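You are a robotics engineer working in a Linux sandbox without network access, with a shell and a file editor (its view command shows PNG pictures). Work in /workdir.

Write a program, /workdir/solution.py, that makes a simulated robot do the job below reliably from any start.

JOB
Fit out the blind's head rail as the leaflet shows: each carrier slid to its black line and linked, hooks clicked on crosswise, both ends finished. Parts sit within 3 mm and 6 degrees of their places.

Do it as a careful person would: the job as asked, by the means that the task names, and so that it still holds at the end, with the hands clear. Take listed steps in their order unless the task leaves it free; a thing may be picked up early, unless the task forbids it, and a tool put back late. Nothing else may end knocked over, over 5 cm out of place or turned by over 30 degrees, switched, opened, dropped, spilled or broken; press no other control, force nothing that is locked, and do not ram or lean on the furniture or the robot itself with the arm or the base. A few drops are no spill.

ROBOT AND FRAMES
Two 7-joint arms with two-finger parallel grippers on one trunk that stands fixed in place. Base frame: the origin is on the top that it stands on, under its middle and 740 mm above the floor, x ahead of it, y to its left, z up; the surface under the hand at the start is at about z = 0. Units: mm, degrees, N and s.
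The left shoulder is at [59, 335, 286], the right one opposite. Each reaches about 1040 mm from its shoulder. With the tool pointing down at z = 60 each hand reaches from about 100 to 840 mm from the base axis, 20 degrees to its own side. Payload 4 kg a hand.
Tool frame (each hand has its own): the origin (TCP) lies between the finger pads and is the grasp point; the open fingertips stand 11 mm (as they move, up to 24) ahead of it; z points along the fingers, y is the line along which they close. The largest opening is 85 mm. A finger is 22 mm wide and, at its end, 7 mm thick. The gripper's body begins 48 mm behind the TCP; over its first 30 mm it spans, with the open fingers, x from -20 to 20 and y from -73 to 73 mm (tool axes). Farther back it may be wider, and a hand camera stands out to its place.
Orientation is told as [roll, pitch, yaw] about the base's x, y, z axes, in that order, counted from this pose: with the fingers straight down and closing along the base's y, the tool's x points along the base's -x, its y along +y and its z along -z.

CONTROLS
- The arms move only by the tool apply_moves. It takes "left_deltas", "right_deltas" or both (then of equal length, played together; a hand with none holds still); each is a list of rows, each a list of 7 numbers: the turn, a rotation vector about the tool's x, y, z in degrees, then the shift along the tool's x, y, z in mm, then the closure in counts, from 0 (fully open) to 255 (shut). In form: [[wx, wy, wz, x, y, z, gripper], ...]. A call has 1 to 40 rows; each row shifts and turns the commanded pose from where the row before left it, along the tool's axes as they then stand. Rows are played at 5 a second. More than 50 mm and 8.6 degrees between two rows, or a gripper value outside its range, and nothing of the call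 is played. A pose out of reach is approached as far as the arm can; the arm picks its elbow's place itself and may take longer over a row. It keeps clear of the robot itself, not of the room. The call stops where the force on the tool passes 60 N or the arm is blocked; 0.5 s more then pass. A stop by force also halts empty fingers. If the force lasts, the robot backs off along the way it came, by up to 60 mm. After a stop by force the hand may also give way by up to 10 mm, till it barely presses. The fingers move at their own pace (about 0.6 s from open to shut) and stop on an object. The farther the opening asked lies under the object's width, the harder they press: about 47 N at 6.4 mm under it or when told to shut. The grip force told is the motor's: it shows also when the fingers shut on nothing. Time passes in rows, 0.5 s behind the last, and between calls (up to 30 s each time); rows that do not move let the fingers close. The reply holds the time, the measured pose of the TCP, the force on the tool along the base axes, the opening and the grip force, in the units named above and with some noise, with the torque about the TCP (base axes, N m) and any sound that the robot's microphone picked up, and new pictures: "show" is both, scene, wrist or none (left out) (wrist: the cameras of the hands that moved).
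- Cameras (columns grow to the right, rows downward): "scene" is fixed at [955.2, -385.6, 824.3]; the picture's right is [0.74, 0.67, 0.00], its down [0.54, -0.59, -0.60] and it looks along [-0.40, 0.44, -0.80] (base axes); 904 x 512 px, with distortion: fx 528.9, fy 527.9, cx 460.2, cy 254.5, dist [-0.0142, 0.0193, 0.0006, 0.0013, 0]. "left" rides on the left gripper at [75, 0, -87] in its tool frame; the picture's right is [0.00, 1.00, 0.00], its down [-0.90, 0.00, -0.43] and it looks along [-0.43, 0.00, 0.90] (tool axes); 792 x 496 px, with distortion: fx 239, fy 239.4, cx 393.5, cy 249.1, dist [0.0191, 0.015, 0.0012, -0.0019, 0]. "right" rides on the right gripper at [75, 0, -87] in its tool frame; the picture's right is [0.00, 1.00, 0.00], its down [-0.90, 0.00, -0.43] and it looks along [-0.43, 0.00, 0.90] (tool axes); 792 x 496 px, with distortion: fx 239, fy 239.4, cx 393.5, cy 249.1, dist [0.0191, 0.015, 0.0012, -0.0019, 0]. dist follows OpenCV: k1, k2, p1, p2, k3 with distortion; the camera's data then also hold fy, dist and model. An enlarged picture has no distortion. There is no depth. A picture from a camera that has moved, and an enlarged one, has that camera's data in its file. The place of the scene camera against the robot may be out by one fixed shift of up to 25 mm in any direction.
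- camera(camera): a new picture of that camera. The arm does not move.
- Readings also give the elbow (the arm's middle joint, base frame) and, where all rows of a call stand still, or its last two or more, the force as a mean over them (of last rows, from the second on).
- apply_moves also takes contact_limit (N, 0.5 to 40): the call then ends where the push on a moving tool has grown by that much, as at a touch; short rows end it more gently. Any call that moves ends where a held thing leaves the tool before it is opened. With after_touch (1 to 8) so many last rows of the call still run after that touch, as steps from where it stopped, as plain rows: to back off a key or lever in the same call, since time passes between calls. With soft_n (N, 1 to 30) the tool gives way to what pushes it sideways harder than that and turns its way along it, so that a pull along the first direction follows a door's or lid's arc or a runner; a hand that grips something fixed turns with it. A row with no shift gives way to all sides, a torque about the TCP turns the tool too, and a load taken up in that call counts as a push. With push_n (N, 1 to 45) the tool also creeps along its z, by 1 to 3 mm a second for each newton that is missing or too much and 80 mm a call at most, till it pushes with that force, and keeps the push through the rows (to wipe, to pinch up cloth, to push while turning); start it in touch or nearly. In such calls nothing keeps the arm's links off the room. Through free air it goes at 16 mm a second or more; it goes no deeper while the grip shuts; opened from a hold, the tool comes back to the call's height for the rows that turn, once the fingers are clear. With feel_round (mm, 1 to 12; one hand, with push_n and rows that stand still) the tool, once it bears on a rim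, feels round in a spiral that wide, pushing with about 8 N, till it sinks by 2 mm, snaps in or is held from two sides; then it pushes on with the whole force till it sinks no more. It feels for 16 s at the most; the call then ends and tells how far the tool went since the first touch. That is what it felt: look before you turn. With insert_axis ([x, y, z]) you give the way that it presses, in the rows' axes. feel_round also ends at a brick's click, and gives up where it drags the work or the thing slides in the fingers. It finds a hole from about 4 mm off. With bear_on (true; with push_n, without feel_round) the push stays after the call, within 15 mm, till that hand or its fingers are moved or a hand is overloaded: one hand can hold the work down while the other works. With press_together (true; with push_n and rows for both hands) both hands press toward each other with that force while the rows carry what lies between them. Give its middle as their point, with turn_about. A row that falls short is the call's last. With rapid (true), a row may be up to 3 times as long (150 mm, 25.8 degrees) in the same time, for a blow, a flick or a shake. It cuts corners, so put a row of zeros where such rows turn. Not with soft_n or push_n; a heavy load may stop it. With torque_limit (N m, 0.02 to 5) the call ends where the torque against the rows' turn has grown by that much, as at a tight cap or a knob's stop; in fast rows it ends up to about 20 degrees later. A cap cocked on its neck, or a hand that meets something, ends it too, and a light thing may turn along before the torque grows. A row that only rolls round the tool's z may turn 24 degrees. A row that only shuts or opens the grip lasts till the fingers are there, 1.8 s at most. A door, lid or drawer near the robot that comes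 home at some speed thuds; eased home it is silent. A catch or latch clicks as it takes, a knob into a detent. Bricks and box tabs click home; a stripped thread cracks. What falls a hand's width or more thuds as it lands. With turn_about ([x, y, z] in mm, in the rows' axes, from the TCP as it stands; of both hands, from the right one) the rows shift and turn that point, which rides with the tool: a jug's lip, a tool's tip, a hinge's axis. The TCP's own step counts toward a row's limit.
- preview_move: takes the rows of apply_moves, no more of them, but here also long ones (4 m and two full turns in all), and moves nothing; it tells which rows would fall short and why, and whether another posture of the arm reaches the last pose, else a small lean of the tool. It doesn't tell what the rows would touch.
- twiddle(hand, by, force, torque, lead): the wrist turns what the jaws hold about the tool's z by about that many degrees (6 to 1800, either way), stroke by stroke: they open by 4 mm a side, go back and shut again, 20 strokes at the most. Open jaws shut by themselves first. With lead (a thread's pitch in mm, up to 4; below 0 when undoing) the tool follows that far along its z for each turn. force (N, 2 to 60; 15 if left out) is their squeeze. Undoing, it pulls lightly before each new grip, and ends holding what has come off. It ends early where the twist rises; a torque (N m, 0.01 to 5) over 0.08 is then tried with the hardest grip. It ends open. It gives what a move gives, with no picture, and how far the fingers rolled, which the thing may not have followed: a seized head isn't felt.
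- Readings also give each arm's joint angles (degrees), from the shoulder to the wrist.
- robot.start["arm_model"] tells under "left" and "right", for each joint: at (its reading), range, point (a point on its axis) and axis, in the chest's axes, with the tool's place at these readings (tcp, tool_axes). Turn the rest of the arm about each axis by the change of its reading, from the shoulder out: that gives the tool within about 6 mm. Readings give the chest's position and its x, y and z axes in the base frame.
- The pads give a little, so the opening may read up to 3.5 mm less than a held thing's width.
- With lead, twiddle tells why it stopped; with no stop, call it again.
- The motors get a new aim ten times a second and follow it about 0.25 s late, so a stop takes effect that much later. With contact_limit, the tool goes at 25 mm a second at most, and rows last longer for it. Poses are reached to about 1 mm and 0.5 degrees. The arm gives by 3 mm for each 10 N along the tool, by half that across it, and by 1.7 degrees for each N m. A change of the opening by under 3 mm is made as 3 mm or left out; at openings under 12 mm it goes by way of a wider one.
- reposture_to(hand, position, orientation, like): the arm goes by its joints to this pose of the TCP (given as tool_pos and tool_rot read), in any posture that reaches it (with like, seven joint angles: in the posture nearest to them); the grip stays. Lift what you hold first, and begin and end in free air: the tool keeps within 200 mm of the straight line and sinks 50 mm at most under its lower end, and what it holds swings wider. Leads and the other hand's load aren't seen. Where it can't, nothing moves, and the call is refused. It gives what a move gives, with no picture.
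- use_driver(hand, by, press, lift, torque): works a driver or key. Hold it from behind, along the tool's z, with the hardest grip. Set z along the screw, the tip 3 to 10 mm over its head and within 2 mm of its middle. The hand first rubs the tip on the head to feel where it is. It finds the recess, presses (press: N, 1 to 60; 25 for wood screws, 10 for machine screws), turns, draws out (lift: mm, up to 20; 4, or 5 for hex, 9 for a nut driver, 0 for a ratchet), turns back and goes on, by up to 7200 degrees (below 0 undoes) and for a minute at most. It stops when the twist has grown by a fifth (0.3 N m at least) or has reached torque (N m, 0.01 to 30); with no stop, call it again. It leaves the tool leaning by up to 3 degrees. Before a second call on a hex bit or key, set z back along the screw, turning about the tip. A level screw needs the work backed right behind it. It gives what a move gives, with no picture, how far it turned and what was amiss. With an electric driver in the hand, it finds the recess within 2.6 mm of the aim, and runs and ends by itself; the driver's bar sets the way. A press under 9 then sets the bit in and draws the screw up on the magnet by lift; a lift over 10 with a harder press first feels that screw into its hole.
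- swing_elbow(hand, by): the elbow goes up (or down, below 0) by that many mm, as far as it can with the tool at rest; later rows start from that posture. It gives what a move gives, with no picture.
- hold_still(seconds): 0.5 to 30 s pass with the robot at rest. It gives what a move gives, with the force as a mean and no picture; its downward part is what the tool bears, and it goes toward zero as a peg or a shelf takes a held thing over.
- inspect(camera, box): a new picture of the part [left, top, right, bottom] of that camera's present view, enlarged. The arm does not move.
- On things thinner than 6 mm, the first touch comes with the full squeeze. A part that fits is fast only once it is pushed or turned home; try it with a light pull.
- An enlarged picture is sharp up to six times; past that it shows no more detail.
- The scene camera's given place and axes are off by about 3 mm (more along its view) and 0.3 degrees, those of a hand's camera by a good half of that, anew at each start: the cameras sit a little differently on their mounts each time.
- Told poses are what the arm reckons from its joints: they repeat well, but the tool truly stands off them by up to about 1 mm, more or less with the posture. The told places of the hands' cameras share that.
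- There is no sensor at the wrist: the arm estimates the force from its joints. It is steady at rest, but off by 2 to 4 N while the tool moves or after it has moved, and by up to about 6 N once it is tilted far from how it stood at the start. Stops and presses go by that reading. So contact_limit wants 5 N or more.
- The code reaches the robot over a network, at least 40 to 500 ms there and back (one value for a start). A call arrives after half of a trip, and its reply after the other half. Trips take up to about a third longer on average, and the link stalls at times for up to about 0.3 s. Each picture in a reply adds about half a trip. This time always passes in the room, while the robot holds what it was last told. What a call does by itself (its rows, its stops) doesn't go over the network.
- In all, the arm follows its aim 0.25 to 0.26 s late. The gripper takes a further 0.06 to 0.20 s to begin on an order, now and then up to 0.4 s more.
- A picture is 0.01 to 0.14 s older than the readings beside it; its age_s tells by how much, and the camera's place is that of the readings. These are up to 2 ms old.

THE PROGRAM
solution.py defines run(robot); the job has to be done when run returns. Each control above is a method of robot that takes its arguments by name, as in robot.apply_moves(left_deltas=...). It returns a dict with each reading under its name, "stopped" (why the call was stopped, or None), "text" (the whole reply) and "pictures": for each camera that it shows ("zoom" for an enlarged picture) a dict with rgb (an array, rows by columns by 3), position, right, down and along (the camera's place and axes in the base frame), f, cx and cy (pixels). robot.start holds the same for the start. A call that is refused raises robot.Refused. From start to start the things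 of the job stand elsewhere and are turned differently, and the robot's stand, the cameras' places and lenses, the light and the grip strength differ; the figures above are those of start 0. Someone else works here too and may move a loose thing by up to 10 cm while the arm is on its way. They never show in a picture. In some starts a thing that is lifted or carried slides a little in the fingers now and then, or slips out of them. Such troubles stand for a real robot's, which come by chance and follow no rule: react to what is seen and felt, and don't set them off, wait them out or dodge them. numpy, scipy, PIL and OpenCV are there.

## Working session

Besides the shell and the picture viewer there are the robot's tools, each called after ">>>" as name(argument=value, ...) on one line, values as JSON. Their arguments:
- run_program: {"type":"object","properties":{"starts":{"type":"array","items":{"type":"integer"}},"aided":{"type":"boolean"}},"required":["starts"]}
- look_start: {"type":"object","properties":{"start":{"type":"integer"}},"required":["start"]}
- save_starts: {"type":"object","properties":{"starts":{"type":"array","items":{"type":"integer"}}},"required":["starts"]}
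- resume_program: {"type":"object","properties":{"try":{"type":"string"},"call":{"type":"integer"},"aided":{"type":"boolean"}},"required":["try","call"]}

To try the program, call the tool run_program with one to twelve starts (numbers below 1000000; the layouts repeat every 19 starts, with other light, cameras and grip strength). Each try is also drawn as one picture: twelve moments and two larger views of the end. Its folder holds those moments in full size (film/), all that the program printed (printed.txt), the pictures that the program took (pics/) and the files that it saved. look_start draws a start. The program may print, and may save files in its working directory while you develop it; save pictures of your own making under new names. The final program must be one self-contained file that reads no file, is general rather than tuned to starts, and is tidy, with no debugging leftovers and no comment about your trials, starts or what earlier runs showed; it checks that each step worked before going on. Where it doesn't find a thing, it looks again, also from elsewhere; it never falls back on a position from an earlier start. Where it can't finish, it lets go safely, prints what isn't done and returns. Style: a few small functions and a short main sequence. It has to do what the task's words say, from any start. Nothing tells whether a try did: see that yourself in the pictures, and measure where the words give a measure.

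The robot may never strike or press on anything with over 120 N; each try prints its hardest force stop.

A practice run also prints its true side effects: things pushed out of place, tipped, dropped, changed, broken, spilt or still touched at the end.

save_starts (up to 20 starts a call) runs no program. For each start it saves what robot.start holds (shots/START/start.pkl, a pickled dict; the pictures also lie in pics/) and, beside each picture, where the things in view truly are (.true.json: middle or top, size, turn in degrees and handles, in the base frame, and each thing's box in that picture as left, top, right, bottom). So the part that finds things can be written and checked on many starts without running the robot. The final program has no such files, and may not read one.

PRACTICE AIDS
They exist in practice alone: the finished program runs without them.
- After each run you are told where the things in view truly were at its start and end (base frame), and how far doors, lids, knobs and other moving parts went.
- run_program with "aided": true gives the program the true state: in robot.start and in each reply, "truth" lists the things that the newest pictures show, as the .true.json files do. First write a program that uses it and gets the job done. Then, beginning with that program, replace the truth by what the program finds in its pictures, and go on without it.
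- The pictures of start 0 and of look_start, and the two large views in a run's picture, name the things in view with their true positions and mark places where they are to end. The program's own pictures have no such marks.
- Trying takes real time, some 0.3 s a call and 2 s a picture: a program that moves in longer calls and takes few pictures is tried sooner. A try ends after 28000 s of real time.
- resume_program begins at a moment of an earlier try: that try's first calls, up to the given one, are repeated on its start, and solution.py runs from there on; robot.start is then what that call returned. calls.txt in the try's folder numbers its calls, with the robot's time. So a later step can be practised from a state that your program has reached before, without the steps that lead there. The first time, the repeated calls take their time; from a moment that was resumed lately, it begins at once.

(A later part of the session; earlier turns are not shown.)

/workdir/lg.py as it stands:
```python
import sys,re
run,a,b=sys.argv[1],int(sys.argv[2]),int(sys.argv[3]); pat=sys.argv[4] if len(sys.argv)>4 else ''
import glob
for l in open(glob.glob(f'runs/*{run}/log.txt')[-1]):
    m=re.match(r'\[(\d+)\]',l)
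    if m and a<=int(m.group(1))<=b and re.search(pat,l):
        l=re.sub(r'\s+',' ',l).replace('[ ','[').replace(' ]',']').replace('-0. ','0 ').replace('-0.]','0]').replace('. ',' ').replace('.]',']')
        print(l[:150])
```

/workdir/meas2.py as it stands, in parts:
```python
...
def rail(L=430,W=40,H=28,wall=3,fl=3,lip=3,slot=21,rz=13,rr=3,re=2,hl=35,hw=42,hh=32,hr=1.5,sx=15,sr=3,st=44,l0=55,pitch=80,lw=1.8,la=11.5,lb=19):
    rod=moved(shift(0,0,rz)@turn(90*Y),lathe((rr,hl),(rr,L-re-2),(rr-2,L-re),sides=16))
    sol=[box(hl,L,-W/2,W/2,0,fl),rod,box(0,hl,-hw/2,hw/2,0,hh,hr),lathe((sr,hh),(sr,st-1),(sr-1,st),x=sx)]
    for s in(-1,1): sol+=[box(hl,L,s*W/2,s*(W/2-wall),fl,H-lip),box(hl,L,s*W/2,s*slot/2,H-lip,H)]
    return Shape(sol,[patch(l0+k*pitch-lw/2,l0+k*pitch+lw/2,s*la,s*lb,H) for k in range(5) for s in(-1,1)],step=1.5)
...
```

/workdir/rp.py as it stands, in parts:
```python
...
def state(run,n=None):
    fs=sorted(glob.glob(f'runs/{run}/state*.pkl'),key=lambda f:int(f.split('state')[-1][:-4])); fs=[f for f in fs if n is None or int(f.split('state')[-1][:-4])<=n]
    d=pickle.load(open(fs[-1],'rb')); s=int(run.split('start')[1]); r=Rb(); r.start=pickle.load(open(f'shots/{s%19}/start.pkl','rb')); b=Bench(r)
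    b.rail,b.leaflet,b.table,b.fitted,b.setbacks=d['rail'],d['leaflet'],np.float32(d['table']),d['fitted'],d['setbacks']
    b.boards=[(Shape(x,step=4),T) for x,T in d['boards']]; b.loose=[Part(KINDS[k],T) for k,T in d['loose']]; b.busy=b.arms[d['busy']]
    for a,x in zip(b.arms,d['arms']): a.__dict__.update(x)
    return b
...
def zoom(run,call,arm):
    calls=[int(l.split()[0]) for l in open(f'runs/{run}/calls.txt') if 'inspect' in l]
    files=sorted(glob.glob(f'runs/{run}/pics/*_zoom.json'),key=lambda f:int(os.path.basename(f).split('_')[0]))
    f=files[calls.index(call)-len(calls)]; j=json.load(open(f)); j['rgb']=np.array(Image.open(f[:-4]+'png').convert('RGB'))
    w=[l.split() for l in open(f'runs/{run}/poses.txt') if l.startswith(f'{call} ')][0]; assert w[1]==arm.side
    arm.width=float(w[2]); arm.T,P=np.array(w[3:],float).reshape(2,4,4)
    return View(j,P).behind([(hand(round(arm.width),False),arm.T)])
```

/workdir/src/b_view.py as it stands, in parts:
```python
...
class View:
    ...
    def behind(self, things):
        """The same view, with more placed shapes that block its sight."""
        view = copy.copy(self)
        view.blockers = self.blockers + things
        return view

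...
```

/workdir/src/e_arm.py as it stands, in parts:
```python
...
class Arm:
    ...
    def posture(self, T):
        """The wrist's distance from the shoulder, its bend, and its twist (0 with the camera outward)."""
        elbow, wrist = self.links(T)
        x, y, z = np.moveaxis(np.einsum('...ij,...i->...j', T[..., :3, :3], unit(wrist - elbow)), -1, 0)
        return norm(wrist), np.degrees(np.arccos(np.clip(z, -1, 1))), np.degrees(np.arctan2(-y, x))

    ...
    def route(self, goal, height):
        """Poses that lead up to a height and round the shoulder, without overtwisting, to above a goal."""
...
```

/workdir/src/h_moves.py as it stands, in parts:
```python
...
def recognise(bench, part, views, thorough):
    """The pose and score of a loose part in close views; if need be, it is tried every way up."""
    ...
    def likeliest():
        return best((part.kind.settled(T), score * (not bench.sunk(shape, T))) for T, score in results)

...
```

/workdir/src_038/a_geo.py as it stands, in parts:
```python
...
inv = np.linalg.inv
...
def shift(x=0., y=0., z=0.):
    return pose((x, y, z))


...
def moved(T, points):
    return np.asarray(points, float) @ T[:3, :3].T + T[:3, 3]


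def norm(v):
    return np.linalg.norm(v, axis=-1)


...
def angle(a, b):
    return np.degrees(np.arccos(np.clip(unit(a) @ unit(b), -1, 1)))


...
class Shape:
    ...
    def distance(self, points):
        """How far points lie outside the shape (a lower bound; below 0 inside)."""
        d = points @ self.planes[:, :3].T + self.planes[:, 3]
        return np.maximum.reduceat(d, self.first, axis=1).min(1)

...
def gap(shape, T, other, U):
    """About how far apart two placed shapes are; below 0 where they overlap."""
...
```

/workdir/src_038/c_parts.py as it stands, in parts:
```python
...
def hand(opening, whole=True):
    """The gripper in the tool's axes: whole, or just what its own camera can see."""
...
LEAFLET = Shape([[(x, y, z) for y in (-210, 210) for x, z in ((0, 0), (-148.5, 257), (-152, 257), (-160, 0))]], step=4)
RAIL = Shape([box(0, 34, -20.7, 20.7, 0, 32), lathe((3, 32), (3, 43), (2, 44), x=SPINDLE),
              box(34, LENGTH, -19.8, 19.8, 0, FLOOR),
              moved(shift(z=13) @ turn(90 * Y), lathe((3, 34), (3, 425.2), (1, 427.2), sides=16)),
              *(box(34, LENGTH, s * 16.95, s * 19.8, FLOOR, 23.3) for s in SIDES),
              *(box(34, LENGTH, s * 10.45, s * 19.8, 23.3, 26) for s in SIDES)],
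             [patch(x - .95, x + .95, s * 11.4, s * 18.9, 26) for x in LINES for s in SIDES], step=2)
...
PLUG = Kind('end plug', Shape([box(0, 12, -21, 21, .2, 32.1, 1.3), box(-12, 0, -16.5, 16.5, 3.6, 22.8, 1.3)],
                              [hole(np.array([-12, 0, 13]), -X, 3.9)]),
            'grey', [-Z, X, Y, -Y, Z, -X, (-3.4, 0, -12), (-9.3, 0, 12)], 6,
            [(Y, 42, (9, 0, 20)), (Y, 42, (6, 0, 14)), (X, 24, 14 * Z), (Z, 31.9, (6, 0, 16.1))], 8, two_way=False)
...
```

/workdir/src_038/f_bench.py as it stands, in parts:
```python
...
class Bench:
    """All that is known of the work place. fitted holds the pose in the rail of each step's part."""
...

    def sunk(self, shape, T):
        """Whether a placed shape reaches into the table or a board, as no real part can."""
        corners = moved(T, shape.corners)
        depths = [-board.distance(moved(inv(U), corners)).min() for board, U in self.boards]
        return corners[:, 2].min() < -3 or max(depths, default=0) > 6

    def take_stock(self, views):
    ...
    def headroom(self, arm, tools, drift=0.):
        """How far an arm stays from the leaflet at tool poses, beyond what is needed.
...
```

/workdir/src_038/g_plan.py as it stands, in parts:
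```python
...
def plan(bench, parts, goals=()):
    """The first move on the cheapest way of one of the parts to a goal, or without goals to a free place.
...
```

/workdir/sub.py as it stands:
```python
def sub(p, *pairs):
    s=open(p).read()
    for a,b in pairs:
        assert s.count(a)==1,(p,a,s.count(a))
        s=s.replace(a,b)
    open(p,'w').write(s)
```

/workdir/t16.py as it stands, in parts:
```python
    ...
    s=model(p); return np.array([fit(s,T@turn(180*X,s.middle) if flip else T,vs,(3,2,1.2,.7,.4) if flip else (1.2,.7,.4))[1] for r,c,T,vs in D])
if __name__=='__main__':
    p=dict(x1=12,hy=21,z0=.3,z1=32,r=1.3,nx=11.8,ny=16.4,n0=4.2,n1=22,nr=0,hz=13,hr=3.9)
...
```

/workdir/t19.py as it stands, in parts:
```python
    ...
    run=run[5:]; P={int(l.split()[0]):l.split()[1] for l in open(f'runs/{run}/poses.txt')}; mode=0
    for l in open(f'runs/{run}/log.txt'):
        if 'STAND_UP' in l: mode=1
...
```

```bash
cd /workdir && cat > t30.py <<'E'
import re,glob,sys,collections,numpy as np
H=collections.defaultdict(list)
for f in sorted(sum((glob.glob(f'runs/{r}*/log.txt') for r in sys.argv[1:]),[])):
    kind=None; held=False
    for l in open(f):
        m=re.match(r'\[(\d+)\]\s+plan (\D+) \[.*-> (FINAL)?',l)
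        if m: kind=(m.group(2),bool(m.group(3)))
        m=re.match(r'\[(\d+)\]\s+fingers (\S+) (\S+)',l)
        if m: held=m.group(2)=='0' and float(m.group(3))>1 and kind is not None; first=held
        if 'PUSH_HOME' in l or 'TRUE_UP' in l: kind=None
        m=re.match(r'\[(\d+)\]\s+[lr] \[\s*(\S+)\s+(\S+)\s+(\S+)\s*\]',l)
        if m and held and first:
            z=float(m.group(4)); first=False
            if z>100: H[kind].append(z)
for k,v in sorted(H.items()): print(k,len(v),np.histogram(v,(100,170,215,265,310,400))[0])
E
python3 t30.py 037 038 039 041
cat > t31.py <<'E'
from rp import *
b=state('041_start212',496); print('leaflet',b.leaflet[:2,3],b.leaflet[:2,0])
p=[p for p in b.loose if p.kind is PLUG][0]
for side in (0,1):
  b.busy=b.arms[side]; m=plan(b,[p],[b.rail@shift(458)]); arm=m.arm
  A,B=m.part.T@m.grip.T,shift(z=22)@m.goal@m.grip.T
  arm.aim=A; arm.joints=[0]*6+[arm.sign*arm.posture(A)[2]]; goal=shift(z=144-B[2,3])@B
  print(arm.side,m.cost,np.round(arm.posture(A)),np.round(arm.posture(B)),A[:3,2],B[:3,2])
  for z in np.linspace(144,335,5):
    way=arm.route(goal,z); print('  ',z,len(way),round(min(gap(hand(50),t,LEAFLET,b.leaflet)-8 for t in way)),round(b.headroom(arm,way)),round(b.headroom(arm,way,.7)),arm.posture(np.array(way))[1].max().round())
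E
python3 t31.py
```

```text
('carrier', False) 48 [14 20  4  5  5]
('carrier', True) 171 [137  22   8   4   0]
('end plug', False) 54 [26  8  4  3 13]
('end plug', True) 37 [28  7  0  2  0]
('end stop', False) 28 [21  2  2  1  2]
('end stop', True) 35 [25  8  1  1  0]
('hook', False) 295 [212  29  25  13  16]
('hook', True) 170 [132  25   7   4   2]
('link', False) 15 [8 3 2 1 1]
('link', True) 137 [105  20   6   4   2]
('wand eye', False) 44 [33  4  3  2  2]
('wand eye', True) 33 [15 14  1  3  0]
leaflet [324.98 112.29] [ 1.   -0.05]
right 11.299333381652833 [556.  37.  58.] [ 687.   72. -108.] [ 0.02  0.71 -0.71] [-0.35  0.61 -0.71]
   144.0 9 96 46 18 78.0
   191.75 9 120 48 18 82.0
   239.5 9 144 51 21 86.0
   287.25 9 168 50 24 93.0
   335.0 9 192 62 27 95.0
right 10.499333381652832 [556.  37.  58.] [ 687.   72. -108.] [ 0.02  0.71 -0.71] [-0.35  0.61 -0.71]
   144.0 9 96 46 18 78.0
   191.75 9 120 48 18 82.0
   239.5 9 144 51 21 86.0
   287.25 9 168 50 24 93.0
   335.0 9 192 62 27 95.0
```

```bash
cd /workdir && cat > /tmp/e.py <<'E'
import sys; sys.path.insert(0,'/workdir')
from sub import sub
sub('src/f_bench.py',
 ('''    def sunk(self, shape, T):
        """Whether a placed shape reaches into the table or a board, as no real part can."""
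        corners = moved(T, shape.corners)
        depths = [-board.distance(moved(inv(U), corners)).min() for board, U in self.boards]
        return corners[:, 2].min() < -3 or max(depths, default=0) > 6
''','''    def credit(self, shape, T):
        """How far to believe a placed shape: not if it reaches into the table, less if into a board's rough outline."""
        corners = moved(T, shape.corners)
        depths = [-board.distance(moved(inv(U), corners)).min() for board, U in self.boards]
        return 0 if corners[:, 2].min() < -3 else .8 if max(depths, default=0) > 6 else 1
'''))
sub('src/h_moves.py',("score * (not bench.sunk(shape, T))","score * bench.credit(shape, T)"))
E
python3 /tmp/e.py; awk 'length>120{print FILENAME": "FNR}' src/*.py; grep -n "sunk" src/*.py
cat > t32.py <<'E'
from rp import *
import re
# replay logged close looks; compare the new result with the logged one
def looks(run):
    rows={int(l.split()[0]):l.split()[1] for l in open(f'runs/{run}/poses.txt')}; calls=sorted(rows)
    for l in open(f'runs/{run}/log.txt'):
        m=re.match(r'\[(\d+)\]\s+seen (\D+) (\S+) \[(.*?)\] was \[(.*?)\] tilt (\d+) low (\S+)',l)
        if m:
            c=int(m.group(1)); yield c,calls[calls.index(c)-1],rows[c],m.group(2),float(m.group(3)),np.array(m.group(4).split(),float),np.array(m.group(5).split(),float),int(m.group(6))
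if __name__=='__main__':
  n=0
  for run in sys.argv[2:]:
    for c,c0,side,kind,score,mid,was,tilt in looks(run):
        if not eval(sys.argv[1]): continue
        b=state(run,c); arm=b.arms[side=='right']
        views=[zoom(run,k,arm).behind([(RAIL,b.rail)]) for k in (c0,c)]
        p=min((p for p in b.loose if p.kind.name==kind),key=lambda p:norm(p.middle-was))
        p.T=shift(*(was-p.middle))@p.T
        T,s=recognise(b,p,views,True); m=moved(T,p.kind.shape.middle); n+=1
        if norm(m-mid)>1.5 or abs(angle(T[:3,2],Z)-tilt)>8: print(run,c,kind,'was',score,mid,tilt,'now',round(s,2),m.round(1),round(angle(T[:3,2],Z)),'credit',b.credit(p.kind.shape,T),flush=True)
  print('checked',n)
E
timeout 560 python3 t32.py "kind=='carrier' and 220<c<510" 041_start217
```

```text
src/e_arm.py:149:        """Swings the elbow back up if it has sunk, for the arm's room is reckoned with it up."""
041_start217 224 carrier was 0.35 [460.1 339.6  20.9] 90 now 0.56 [476.9 339.7  24.5] 0 credit 0.8
041_start217 258 carrier was 0.32 [474.5 339.7  26.3] 90 now 0.51 [476.7 339.6  24.5] 0 credit 0.8
041_start217 292 carrier was 0.39 [460.3 340.7  21.3] 90 now 0.58 [477.1 339.7  24.5] 0 credit 0.8
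041_start217 326 carrier was 0.41 [489.2 338.2  19.8] 103 now 0.59 [477.  339.6  24.6] 0 credit 0.8
041_start217 360 carrier was 0.44 [482.3 338.7  33.3] 159 now 0.53 [477.  339.7  24.5] 0 credit 0.8
041_start217 402 carrier was 0.4 [489.9 341.4  17.5] 103 now 0.56 [478.5 341.6  24.5] 0 credit 0.8
041_start217 436 carrier was 0.41 [468.2 342.1  18.4] 108 now 0.56 [478.5 341.7  24.5] 0 credit 0.8
041_start217 470 carrier was 0.37 [489.9 341.3  17.9] 104 now 0.58 [478.6 341.6  24.5] 0 credit 0.8
checked 9
```

```bash
cd /workdir && (timeout 560 python3 t32.py "kind!='carrier' and 9<mid[2]<30" 041_start211 041_start213 041_start215 041_start218 > o0.txt 2>&1 &); timeout 560 python3 t32.py "kind!='carrier' and 9<mid[2]<30" 041_start212 041_start214 041_start216 > o1.txt 2>&1; sleep 10; cut -c1-160 o0.txt o1.txt
```

```text
041_start218 608 link was 0.82 [489.3  79.6  14.6] 0 now 0.61 [489.2  79.8   6.9] 180 credit 0.8
checked 97
checked 92
```

```bash
cd /workdir && python3 lg.py 041_start218 585 610 "plan|seen|PUT" | cut -c1-150; cat > t33.py <<'E'
from t32 import *
run='041_start218'
for c,c0,side,kind,score,mid,was,tilt in looks(run):
    if c!=608: continue
    for f in (0,.8):
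        b=state(run,c); arm=b.arms[side=='right']; old=Bench.credit
        b.credit=lambda s,T: {0:0,.8:f,1:1}[old(b,s,T)]
        views=[zoom(run,k,arm).behind([(RAIL,b.rail)]) for k in (c0,c)]
        p=min((p for p in b.loose if p.kind.name==kind),key=lambda p:norm(p.middle-was)); p.T=shift(*(was-p.middle))@p.T
        T,s=recognise(b,p,views,True); print(f,round(s,2),moved(T,p.kind.shape.middle).round(1),round(angle(T[:3,2],Z)),'prior tilt',round(angle(p.T[:3,2],Z)))
E
python3 t33.py
```

```text
[588] seen link 0.7 [424.1 -315.6 6.9] was [424 -316.1 6.9] tilt 0 low -0.0 
[588] plan link [424.1 -315.6 6.9] right cost 4.1 w 23.8 tilt 15 -> [490 80 8] 15 crowd 0.0 0.6s 
[600] plan link [490 80 14.9] left cost 1.0 w 13 tilt 0 -> FINAL 0 crowd 0.1 0.1s 
[608] seen link 0.82 [489.3 79.6 14.6] was [490 80 14.9] tilt 0 low 7.7 
[608] plan link [489.3 79.6 14.6] left cost 0.3 w 13 tilt 0 -> FINAL 0 crowd 0.2 0.1s 
0 0.63 [488.9  79.8  12.6] 4 prior tilt 0
0.8 0.61 [489.2  79.8   6.9] 180 prior tilt 0
```

```bash
cd /workdir && sed -i 's/else .8 if max(depths/else .75 if max(depths/' src/f_bench.py && (timeout 500 python3 t32.py "c==608" 041_start218 | cut -c1-160) && (timeout 500 python3 t32.py "kind=='carrier' and 220<c<510" 041_start217 | cut -c1-160); awk 'length>120{print FILENAME": "FNR}' src/*.py; ./build.sh; grep -n -E "open\(|pickle|import os|truth|debug|print\(" solution.py; grep -n "#" solution.py | grep -v -- "-----" ; python3 -m pyflakes solution.py 2>/dev/null; cp -r src src_042
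```

```text
041_start218 608 link was 0.82 [489.3  79.6  14.6] 0 now 0.63 [488.9  79.8  12.6] 4 credit 1
checked 1
041_start217 224 carrier was 0.35 [460.1 339.6  20.9] 90 now 0.53 [476.9 339.7  24.5] 0 credit 0.75
041_start217 258 carrier was 0.32 [474.5 339.7  26.3] 90 now 0.48 [476.7 339.6  24.5] 0 credit 0.75
041_start217 292 carrier was 0.39 [460.3 340.7  21.3] 90 now 0.54 [477.1 339.7  24.5] 0 credit 0.75
041_start217 326 carrier was 0.41 [489.2 338.2  19.8] 103 now 0.56 [477.  339.6  24.6] 0 credit 0.75
041_start217 360 carrier was 0.44 [482.3 338.7  33.3] 159 now 0.5 [477.  339.7  24.5] 0 credit 0.75
041_start217 402 carrier was 0.4 [489.9 341.4  17.5] 103 now 0.53 [478.5 341.6  24.5] 0 credit 0.75
041_start217 436 carrier was 0.41 [468.2 342.1  18.4] 108 now 0.53 [478.5 341.7  24.5] 0 credit 0.75
041_start217 470 carrier was 0.37 [489.9 341.3  17.9] 104 now 0.54 [478.6 341.6  24.5] 0 credit 0.75
checked 9
1424 solution.py
1397:            print(f'Part {step + 1} ({SEATS[step][0].name}): {trouble}.')
1424:    print('Not done or not sure: ' + ', '.join(undone) if undone else 'The head rail is fitted out.')
336:# Each part's own axes are those it has in the finished rail: x toward the open end, z up.
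1267:    backs = (34, 20, 6) if kind is PLUG else (6,)  # seen from right above, the last hook hides its black line
```

>>> run_program(starts=[219,220,221,222,223])

```text
start 219: the program ran to its end; ended at 1749 s after 975 calls; force stops 0; side effects: none; picture: runs/042_start219/film.png
truly, at the start (base frame, mm): blind head rail middle [416.0, 33.0, 22.0], turned 87.0 degrees; slat carrier middle [579.0, 130.0, 33.0], turned -160.0 degrees; slat carrier middle [476.0, 178.0, 29.0], turned 112.0 degrees; slat carrier middle [559.0, 223.0, 33.0], turned 179.0 degrees; slat carrier middle [440.0, 317.0, 25.0], turned 21.0 degrees; slat carrier middle [682.0, 95.0, 29.0], turned -84.0 degrees; red end stop middle [648.0, 189.0, 26.0], turned -126.0 degrees; grey end plug middle [660.0, 304.0, 24.0], turned -13.0 degrees; blue spacer link middle [479.0, -230.0, 7.0], turned -89.0 degrees; blue spacer link middle [588.0, -239.0, 15.0], turned 56.0 degrees; blue spacer link middle [599.0, -137.0, 15.0], turned 113.0 degrees; blue spacer link middle [635.0, -20.0, 15.0], turned 126.0 degrees; black slat hook middle [452.0, -290.0, 8.0], turned 147.0 degrees; black slat hook middle [528.0, -216.0, 25.0], turned 90.0 degrees; black slat hook middle [528.0, -160.0, 25.0], turned 90.0 degrees; black slat hook middle [537.0, -24.0, 16.0], turned 153.0 degrees
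truly, at the end (base frame, mm): blind head rail middle [416.0, 29.0, 22.0], turned 87.0 degrees; slat carrier middle [412.0, -49.0, 28.0], turned 87.0 degrees; slat carrier middle [425.0, 193.0, 28.0], turned 87.0 degrees; slat carrier middle [417.0, 32.0, 28.0], turned 87.0 degrees; slat carrier middle [408.0, -130.0, 28.0], turned -93.0 degrees; slat carrier middle [421.0, 113.0, 28.0], turned 87.0 degrees; red end stop middle [426.0, 225.0, 21.0], turned 87.0 degrees; grey end plug middle [427.0, 244.0, 16.0], turned 87.0 degrees; blue spacer link middle [423.0, 152.0, 46.0], turned 87.0 degrees; blue spacer link middle [410.0, -90.0, 46.0], turned 87.0 degrees; blue spacer link middle [418.0, 72.0, 46.0], turned -93.0 degrees; blue spacer link middle [414.0, -9.0, 46.0], turned -94.0 degrees; black slat hook middle [425.0, 193.0, 60.0], turned 87.0 degrees; black slat hook middle [412.0, -49.0, 60.0], turned 87.0 degrees; black slat hook middle [408.0, -130.0, 60.0], turned 87.0 degrees; black slat hook middle [417.0, 32.0, 60.0], turned 87.0 degrees
Part 5 (carrier): the carrier did not come between the fingers.
Part 6 (end stop): the left hand lost its part.
The head rail is fitted out.

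start 220: the program ran to its end; ended at 2023 s after 1124 calls; force stops 0; side effects: none; picture: runs/042_start220/film.png
truly, at the start (base frame, mm): blind head rail middle [419.0, -54.0, 22.0], turned -90.0 degrees; slat carrier middle [681.0, 96.0, 29.0], turned -178.0 degrees; slat carrier middle [536.0, 258.0, 33.0], turned 36.0 degrees; slat carrier middle [459.0, 357.0, 25.0], turned -140.0 degrees; slat carrier middle [417.0, 262.0, 25.0], turned -67.0 degrees; slat carrier middle [591.0, 64.0, 30.0], turned -137.0 degrees; red end stop middle [665.0, 248.0, 26.0], turned -77.0 degrees; grey end plug middle [638.0, 156.0, 24.0], turned 180.0 degrees; blue spacer link middle [588.0, -247.0, 15.0], turned -90.0 degrees; blue spacer link middle [615.0, -190.0, 15.0], turned 180.0 degrees; blue spacer link middle [615.0, -130.0, 15.0], turned 180.0 degrees; blue spacer link middle [638.0, -36.0, 15.0], turned -154.0 degrees; black slat hook middle [508.0, -270.0, 16.0], turned 129.0 degrees; black slat hook middle [476.0, -223.0, 8.0], turned -20.0 degrees; black slat hook middle [521.0, -223.0, 16.0], turned -148.0 degrees; black slat hook middle [532.0, -33.0, 16.0], turned 65.0 degrees
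truly, at the end (base frame, mm): blind head rail middle [420.0, -51.0, 22.0], turned -90.0 degrees; slat carrier middle [422.0, -215.0, 28.0], turned -90.0 degrees; slat carrier middle [420.0, 29.0, 28.0], turned -89.0 degrees; slat carrier middle [421.0, -52.0, 28.0], turned -90.0 degrees; slat carrier middle [421.0, -132.0, 28.0], turned -90.0 degrees; slat carrier middle [420.0, 108.0, 28.0], turned -90.0 degrees; red end stop middle [422.0, -247.0, 21.0], turned 90.0 degrees; grey end plug middle [421.0, -266.0, 16.0], turned -90.0 degrees; blue spacer link middle [422.0, -93.0, 46.0], turned -89.0 degrees; blue spacer link middle [421.0, -12.0, 46.0], turned -90.0 degrees; blue spacer link middle [420.0, 69.0, 46.0], turned -90.0 degrees; blue spacer link middle [422.0, -174.0, 46.0], turned 90.0 degrees; black slat hook middle [421.0, -132.0, 60.0], turned -90.0 degrees; black slat hook middle [422.0, -215.0, 60.0], turned 90.0 degrees; black slat hook middle [421.0, -52.0, 60.0], turned -89.0 degrees; black slat hook middle [420.0, 29.0, 60.0], turned 91.0 degrees
Part 2 (carrier): the carrier did not come between the fingers.
The head rail is fitted out.

start 221: the program ran to its end; ended at 2043 s after 1133 calls; force stops 0; side effects: none; picture: runs/042_start221/film.png
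truly, at the start (base frame, mm): blind head rail middle [367.0, -9.0, 22.0], turned 88.0 degrees; slat carrier middle [471.0, 69.0, 33.0], turned 35.0 degrees; slat carrier middle [537.0, 120.0, 33.0], turned -1.0 degrees; slat carrier middle [475.0, 211.0, 33.0], turned 23.0 degrees; slat carrier middle [404.0, 275.0, 25.0], turned 128.0 degrees; slat carrier middle [590.0, 30.0, 33.0], turned 114.0 degrees; red end stop middle [532.0, 26.0, 26.0], turned 118.0 degrees; grey end plug middle [544.0, 350.0, 12.0], turned 96.0 degrees; blue spacer link middle [458.0, -210.0, 15.0], turned 145.0 degrees; blue spacer link middle [550.0, -223.0, 15.0], turned -177.0 degrees; blue spacer link middle [565.0, -180.0, 15.0], turned 180.0 degrees; blue spacer link middle [579.0, -128.0, 15.0], turned 153.0 degrees; black slat hook middle [544.0, -312.0, 16.0], turned 2.0 degrees; black slat hook middle [554.0, -366.0, 12.0], turned -92.0 degrees; black slat hook middle [436.0, -349.0, 8.0], turned -79.0 degrees; black slat hook middle [439.0, -62.0, 8.0], turned 65.0 degrees
truly, at the end (base frame, mm): blind head rail middle [367.0, -13.0, 22.0], turned 88.0 degrees; slat carrier middle [371.0, 69.0, 28.0], turned -92.0 degrees; slat carrier middle [365.0, -92.0, 28.0], turned -92.0 degrees; slat carrier middle [374.0, 151.0, 28.0], turned -92.0 degrees; slat carrier middle [362.0, -172.0, 28.0], turned 88.0 degrees; slat carrier middle [368.0, -10.0, 28.0], turned 88.0 degrees; red end stop middle [375.0, 183.0, 21.0], turned 88.0 degrees; grey end plug middle [375.0, 202.0, 16.0], turned 88.0 degrees; blue spacer link middle [372.0, 110.0, 46.0], turned -92.0 degrees; blue spacer link middle [364.0, -133.0, 46.0], turned -92.0 degrees; blue spacer link middle [369.0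, 29.0, 46.0], turned -92.0 degrees; blue spacer link middle [366.0, -52.0, 46.0], turned -92.0 degrees; black slat hook middle [362.0, -172.0, 60.0], turned -92.0 degrees; black slat hook middle [365.0, -92.0, 60.0], turned -92.0 degrees; black slat hook middle [368.0, -10.0, 60.0], turned -92.0 degrees; black slat hook middle [371.0, 69.0, 60.0], turned 88.0 degrees
Part 7 (end plug): the left arm was stopped in row 20 (left hand): the held thing left the tool; the commanded pose is now the measured one.
Part 7 (end plug): the left hand lost its part.
Part 8 (link): the right hand lost its part.
The head rail is fitted out.

start 222: the program ran to its end; ended at 2096 s after 1169 calls; force stops 0; side effects: none; picture: runs/042_start222/film.png
truly, at the start (base frame, mm): blind head rail middle [420.0, 30.0, 22.0], turned 90.0 degrees; slat carrier middle [568.0, 109.0, 33.0], turned -94.0 degrees; slat carrier middle [453.0, 324.0, 25.0], turned 170.0 degrees; slat carrier middle [567.0, 177.0, 33.0], turned 70.0 degrees; slat carrier middle [570.0, 316.0, 33.0], turned -11.0 degrees; slat carrier middle [678.0, 119.0, 30.0], turned -32.0 degrees; red end stop middle [625.0, 173.0, 26.0], turned 12.0 degrees; grey end plug middle [664.0, 375.0, 22.0], turned 174.0 degrees; blue spacer link middle [521.0, -195.0, 15.0], turned -175.0 degrees; blue spacer link middle [615.0, -190.0, 15.0], turned -180.0 degrees; blue spacer link middle [604.0, -119.0, 15.0], turned -164.0 degrees; blue spacer link middle [615.0, -70.0, 15.0], turned -180.0 degrees; black slat hook middle [538.0, -296.0, 16.0], turned 160.0 degrees; black slat hook middle [395.0, -291.0, 8.0], turned -53.0 degrees; black slat hook middle [426.0, -216.0, 8.0], turned 138.0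 degrees; black slat hook middle [457.0, -86.0, 8.0], turned 146.0 degrees
truly, at the end (base frame, mm): blind head rail middle [419.0, 28.0, 22.0], turned 90.0 degrees; slat carrier middle [420.0, 192.0, 28.0], turned -90.0 degrees; slat carrier middle [420.0, -131.0, 28.0], turned 90.0 degrees; slat carrier middle [420.0, 111.0, 28.0], turned 90.0 degrees; slat carrier middle [420.0, -50.0, 28.0], turned -90.0 degrees; slat carrier middle [419.0, 31.0, 28.0], turned -90.0 degrees; red end stop middle [420.0, 224.0, 21.0], turned -90.0 degrees; grey end plug middle [420.0, 243.0, 16.0], turned 90.0 degrees; blue spacer link middle [420.0, 151.0, 46.0], turned -90.0 degrees; blue spacer link middle [420.0, -11.0, 46.0], turned -90.0 degrees; blue spacer link middle [420.0, -91.0, 46.0], turned -91.0 degrees; blue spacer link middle [420.0, 71.0, 46.0], turned -90.0 degrees; black slat hook middle [420.0, 111.0, 60.0], turned 90.0 degrees; black slat hook middle [420.0, -131.0, 60.0], turned -90.0 degrees; black slat hook middle [420.0, 192.0, 60.0], turned -90.0 degrees; black slat hook middle [419.0, 31.0, 60.0], turned 90.0 degrees
Part 4 (carrier): the carrier is not where it was.
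Part 4 (carrier): the carrier is not where it was.
Part 5 (carrier): no carrier was found.
Part 5 (carrier): no carrier was found.
Part 5 (carrier): the carrier is not where it was.
Part 12 (hook): the right hand met something.
The head rail is fitted out.

start 223: the program ran to its end; ended at 2479 s after 1143 calls; force stops 0; side effects: none; picture: runs/042_start223/film.png
truly, at the start (base frame, mm): blind head rail middle [423.0, 14.0, 22.0], turned 90.0 degrees; slat carrier middle [555.0, 114.0, 33.0], turned 0.0 degrees; slat carrier middle [511.0, 336.0, 33.0], turned 158.0 degrees; slat carrier middle [558.0, 177.0, 33.0], turned -151.0 degrees; slat carrier middle [577.0, 329.0, 33.0], turned -127.0 degrees; slat carrier middle [683.0, 133.0, 29.0], turned 166.0 degrees; red end stop middle [619.0, 47.0, 7.0], turned 97.0 degrees; grey end plug middle [677.0, 69.0, 19.0], turned 56.0 degrees; blue spacer link middle [606.0, -224.0, 15.0], turned -145.0 degrees; blue spacer link middle [472.0, -292.0, 11.0], turned -128.0 degrees; blue spacer link middle [607.0, -99.0, 15.0], turned 173.0 degrees; blue spacer link middle [603.0, -37.0, 15.0], turned -42.0 degrees; black slat hook middle [481.0, -180.0, 9.0], turned -133.0 degrees; black slat hook middle [603.0, -316.0, 13.0], turned -76.0 degrees; black slat hook middle [594.0, -150.0, 16.0], turned -26.0 degrees; black slat hook middle [478.0, -90.0, 12.0], turned 165.0 degrees
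truly, at the end (base frame, mm): blind head rail middle [424.0, 11.0, 22.0], turned 90.0 degrees; slat carrier middle [423.0, -149.0, 28.0], turned -90.0 degrees; slat carrier middle [424.0, 93.0, 28.0], turned 90.0 degrees; slat carrier middle [424.0, -68.0, 28.0], turned 90.0 degrees; slat carrier middle [424.0, 12.0, 28.0], turned 89.0 degrees; slat carrier middle [424.0, 174.0, 28.0], turned 90.0 degrees; red end stop middle [424.0, 207.0, 21.0], turned -90.0 degrees; grey end plug middle [424.0, 226.0, 16.0], turned 90.0 degrees; blue spacer link middle [423.0, -28.0, 46.0], turned -90.0 degrees; blue spacer link middle [424.0, 134.0, 46.0], turned -90.0 degrees; blue spacer link middle [424.0, 52.0, 46.0], turned -91.0 degrees; blue spacer link middle [424.0, -108.0, 46.0], turned -90.0 degrees; black slat hook middle [424.0, 174.0, 60.0], turned -90.0 degrees; black slat hook middle [424.0, 12.0, 60.0], turned -90.0 degrees; black slat hook middle [423.0, -149.0, 60.0], turned 90.0 degrees; black slat hook middle [424.0, 93.0, 60.0], turned -90.0 degrees
Part 16 (hook): the right hand lost its part.
Part 16 (hook): the right hand met something.
The head rail is fitted out.
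```

```bash
cd /workdir && cmp solution.py runs/042_start219/solution.py && ls runs/042_start219 runs/042_start219/film && cat > t34.py <<'E'
import numpy as np
D={
219:((416,29,87),[(412,-49,87),(425,193,87),(417,32,87),(408,-130,-93),(421,113,87)],(426,225,87),(427,244,87),[(423,152,87),(410,-90,87),(418,72,-93),(414,-9,-94)],[(425,193,87),(412,-49,87),(408,-130,87),(417,32,87)]),
220:((420,-51,-90),[(422,-215,-90),(420,29,-89),(421,-52,-90),(421,-132,-90),(420,108,-90)],(422,-247,90),(421,-266,-90),[(422,-93,-89),(421,-12,-90),(420,69,-90),(422,-174,90)],[(421,-132,-90),(422,-215,90),(421,-52,-89),(420,29,91)]),
221:((367,-13,88),[(371,69,-92),(365,-92,-92),(374,151,-92),(362,-172,88),(368,-10,88)],(375,183,88),(375,202,88),[(372,110,-92),(364,-133,-92),(369,29,-92),(366,-52,-92)],[(362,-172,-92),(365,-92,-92),(368,-10,-92),(371,69,88)]),
222:((419,28,90),[(420,192,-90),(420,-131,90),(420,111,90),(420,-50,-90),(419,31,-90)],(420,224,-90),(420,243,90),[(420,151,-90),(420,-11,-90),(420,-91,-91),(420,71,-90)],[(420,111,90),(420,-131,-90),(420,192,-90),(419,31,90)]),
223:((424,11,90),[(423,-149,-90),(424,93,90),(424,-68,90),(424,12,89),(424,174,90)],(424,207,-90),(424,226,90),[(423,-28,-90),(424,134,-90),(424,52,-91),(424,-108,-90)],[(424,174,-90),(424,12,-90),(423,-149,90),(424,93,-90)]),
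}
L=np.linspace(55,379,5); M=(L[1:]+L[:-1])/2
def check(D):
  for s,(r,c,st,pl,li,ho) in D.items():
    a=np.radians(r[2]); u=np.array([np.cos(a),np.sin(a)]); f=lambda p:215+(np.array(p[:2])-r[:2])@u
    e=lambda ps,G:max(abs(G-f(p)).min() for p in ps); t=max(abs((p[2]-r[2]+90)%180-90) for p in c+[st,pl]+li+ho)
    print(s,'carriers',round(e(c,L),1),'stop',round(f(st)-410.8,1),'plug',round(f(pl)-430,1),'links',round(e(li,M),1),'hooks',round(e(ho,L),1),'deg',t)
if __name__=='__main__': check(D)
E
python3 t34.py; python3 -c "
from PIL import Image; print(Image.open('runs/042_start219/film.png').size)"
```

```text
runs/042_start219:
calls.txt
film
film.png
pics
printed.txt
solution.py

runs/042_start219/film:
00_0s.png
01_51s.png
02_114s.png
03_165s.png
04_258s.png
05_399s.png
06_620s.png
07_833s.png
08_1028s.png
09_1201s.png
10_1481s.png
11_1749s.png
219 carriers 1.1 stop 0.5 plug 0.3 links 0.5 hooks 1.0 deg 1
220 carriers 2.0 stop 0.2 plug 0.0 links 0.5 hooks 2.0 deg 1
221 carriers 1.0 stop 0.4 plug 0.1 links 0.5 hooks 1.0 deg 0
222 carriers 1.0 stop 0.2 plug 0.0 links 0.5 hooks 1.0 deg 1
223 carriers 1.0 stop 0.2 plug 0.0 links 1.5 hooks 1.0 deg 1
(1280, 1000)
```

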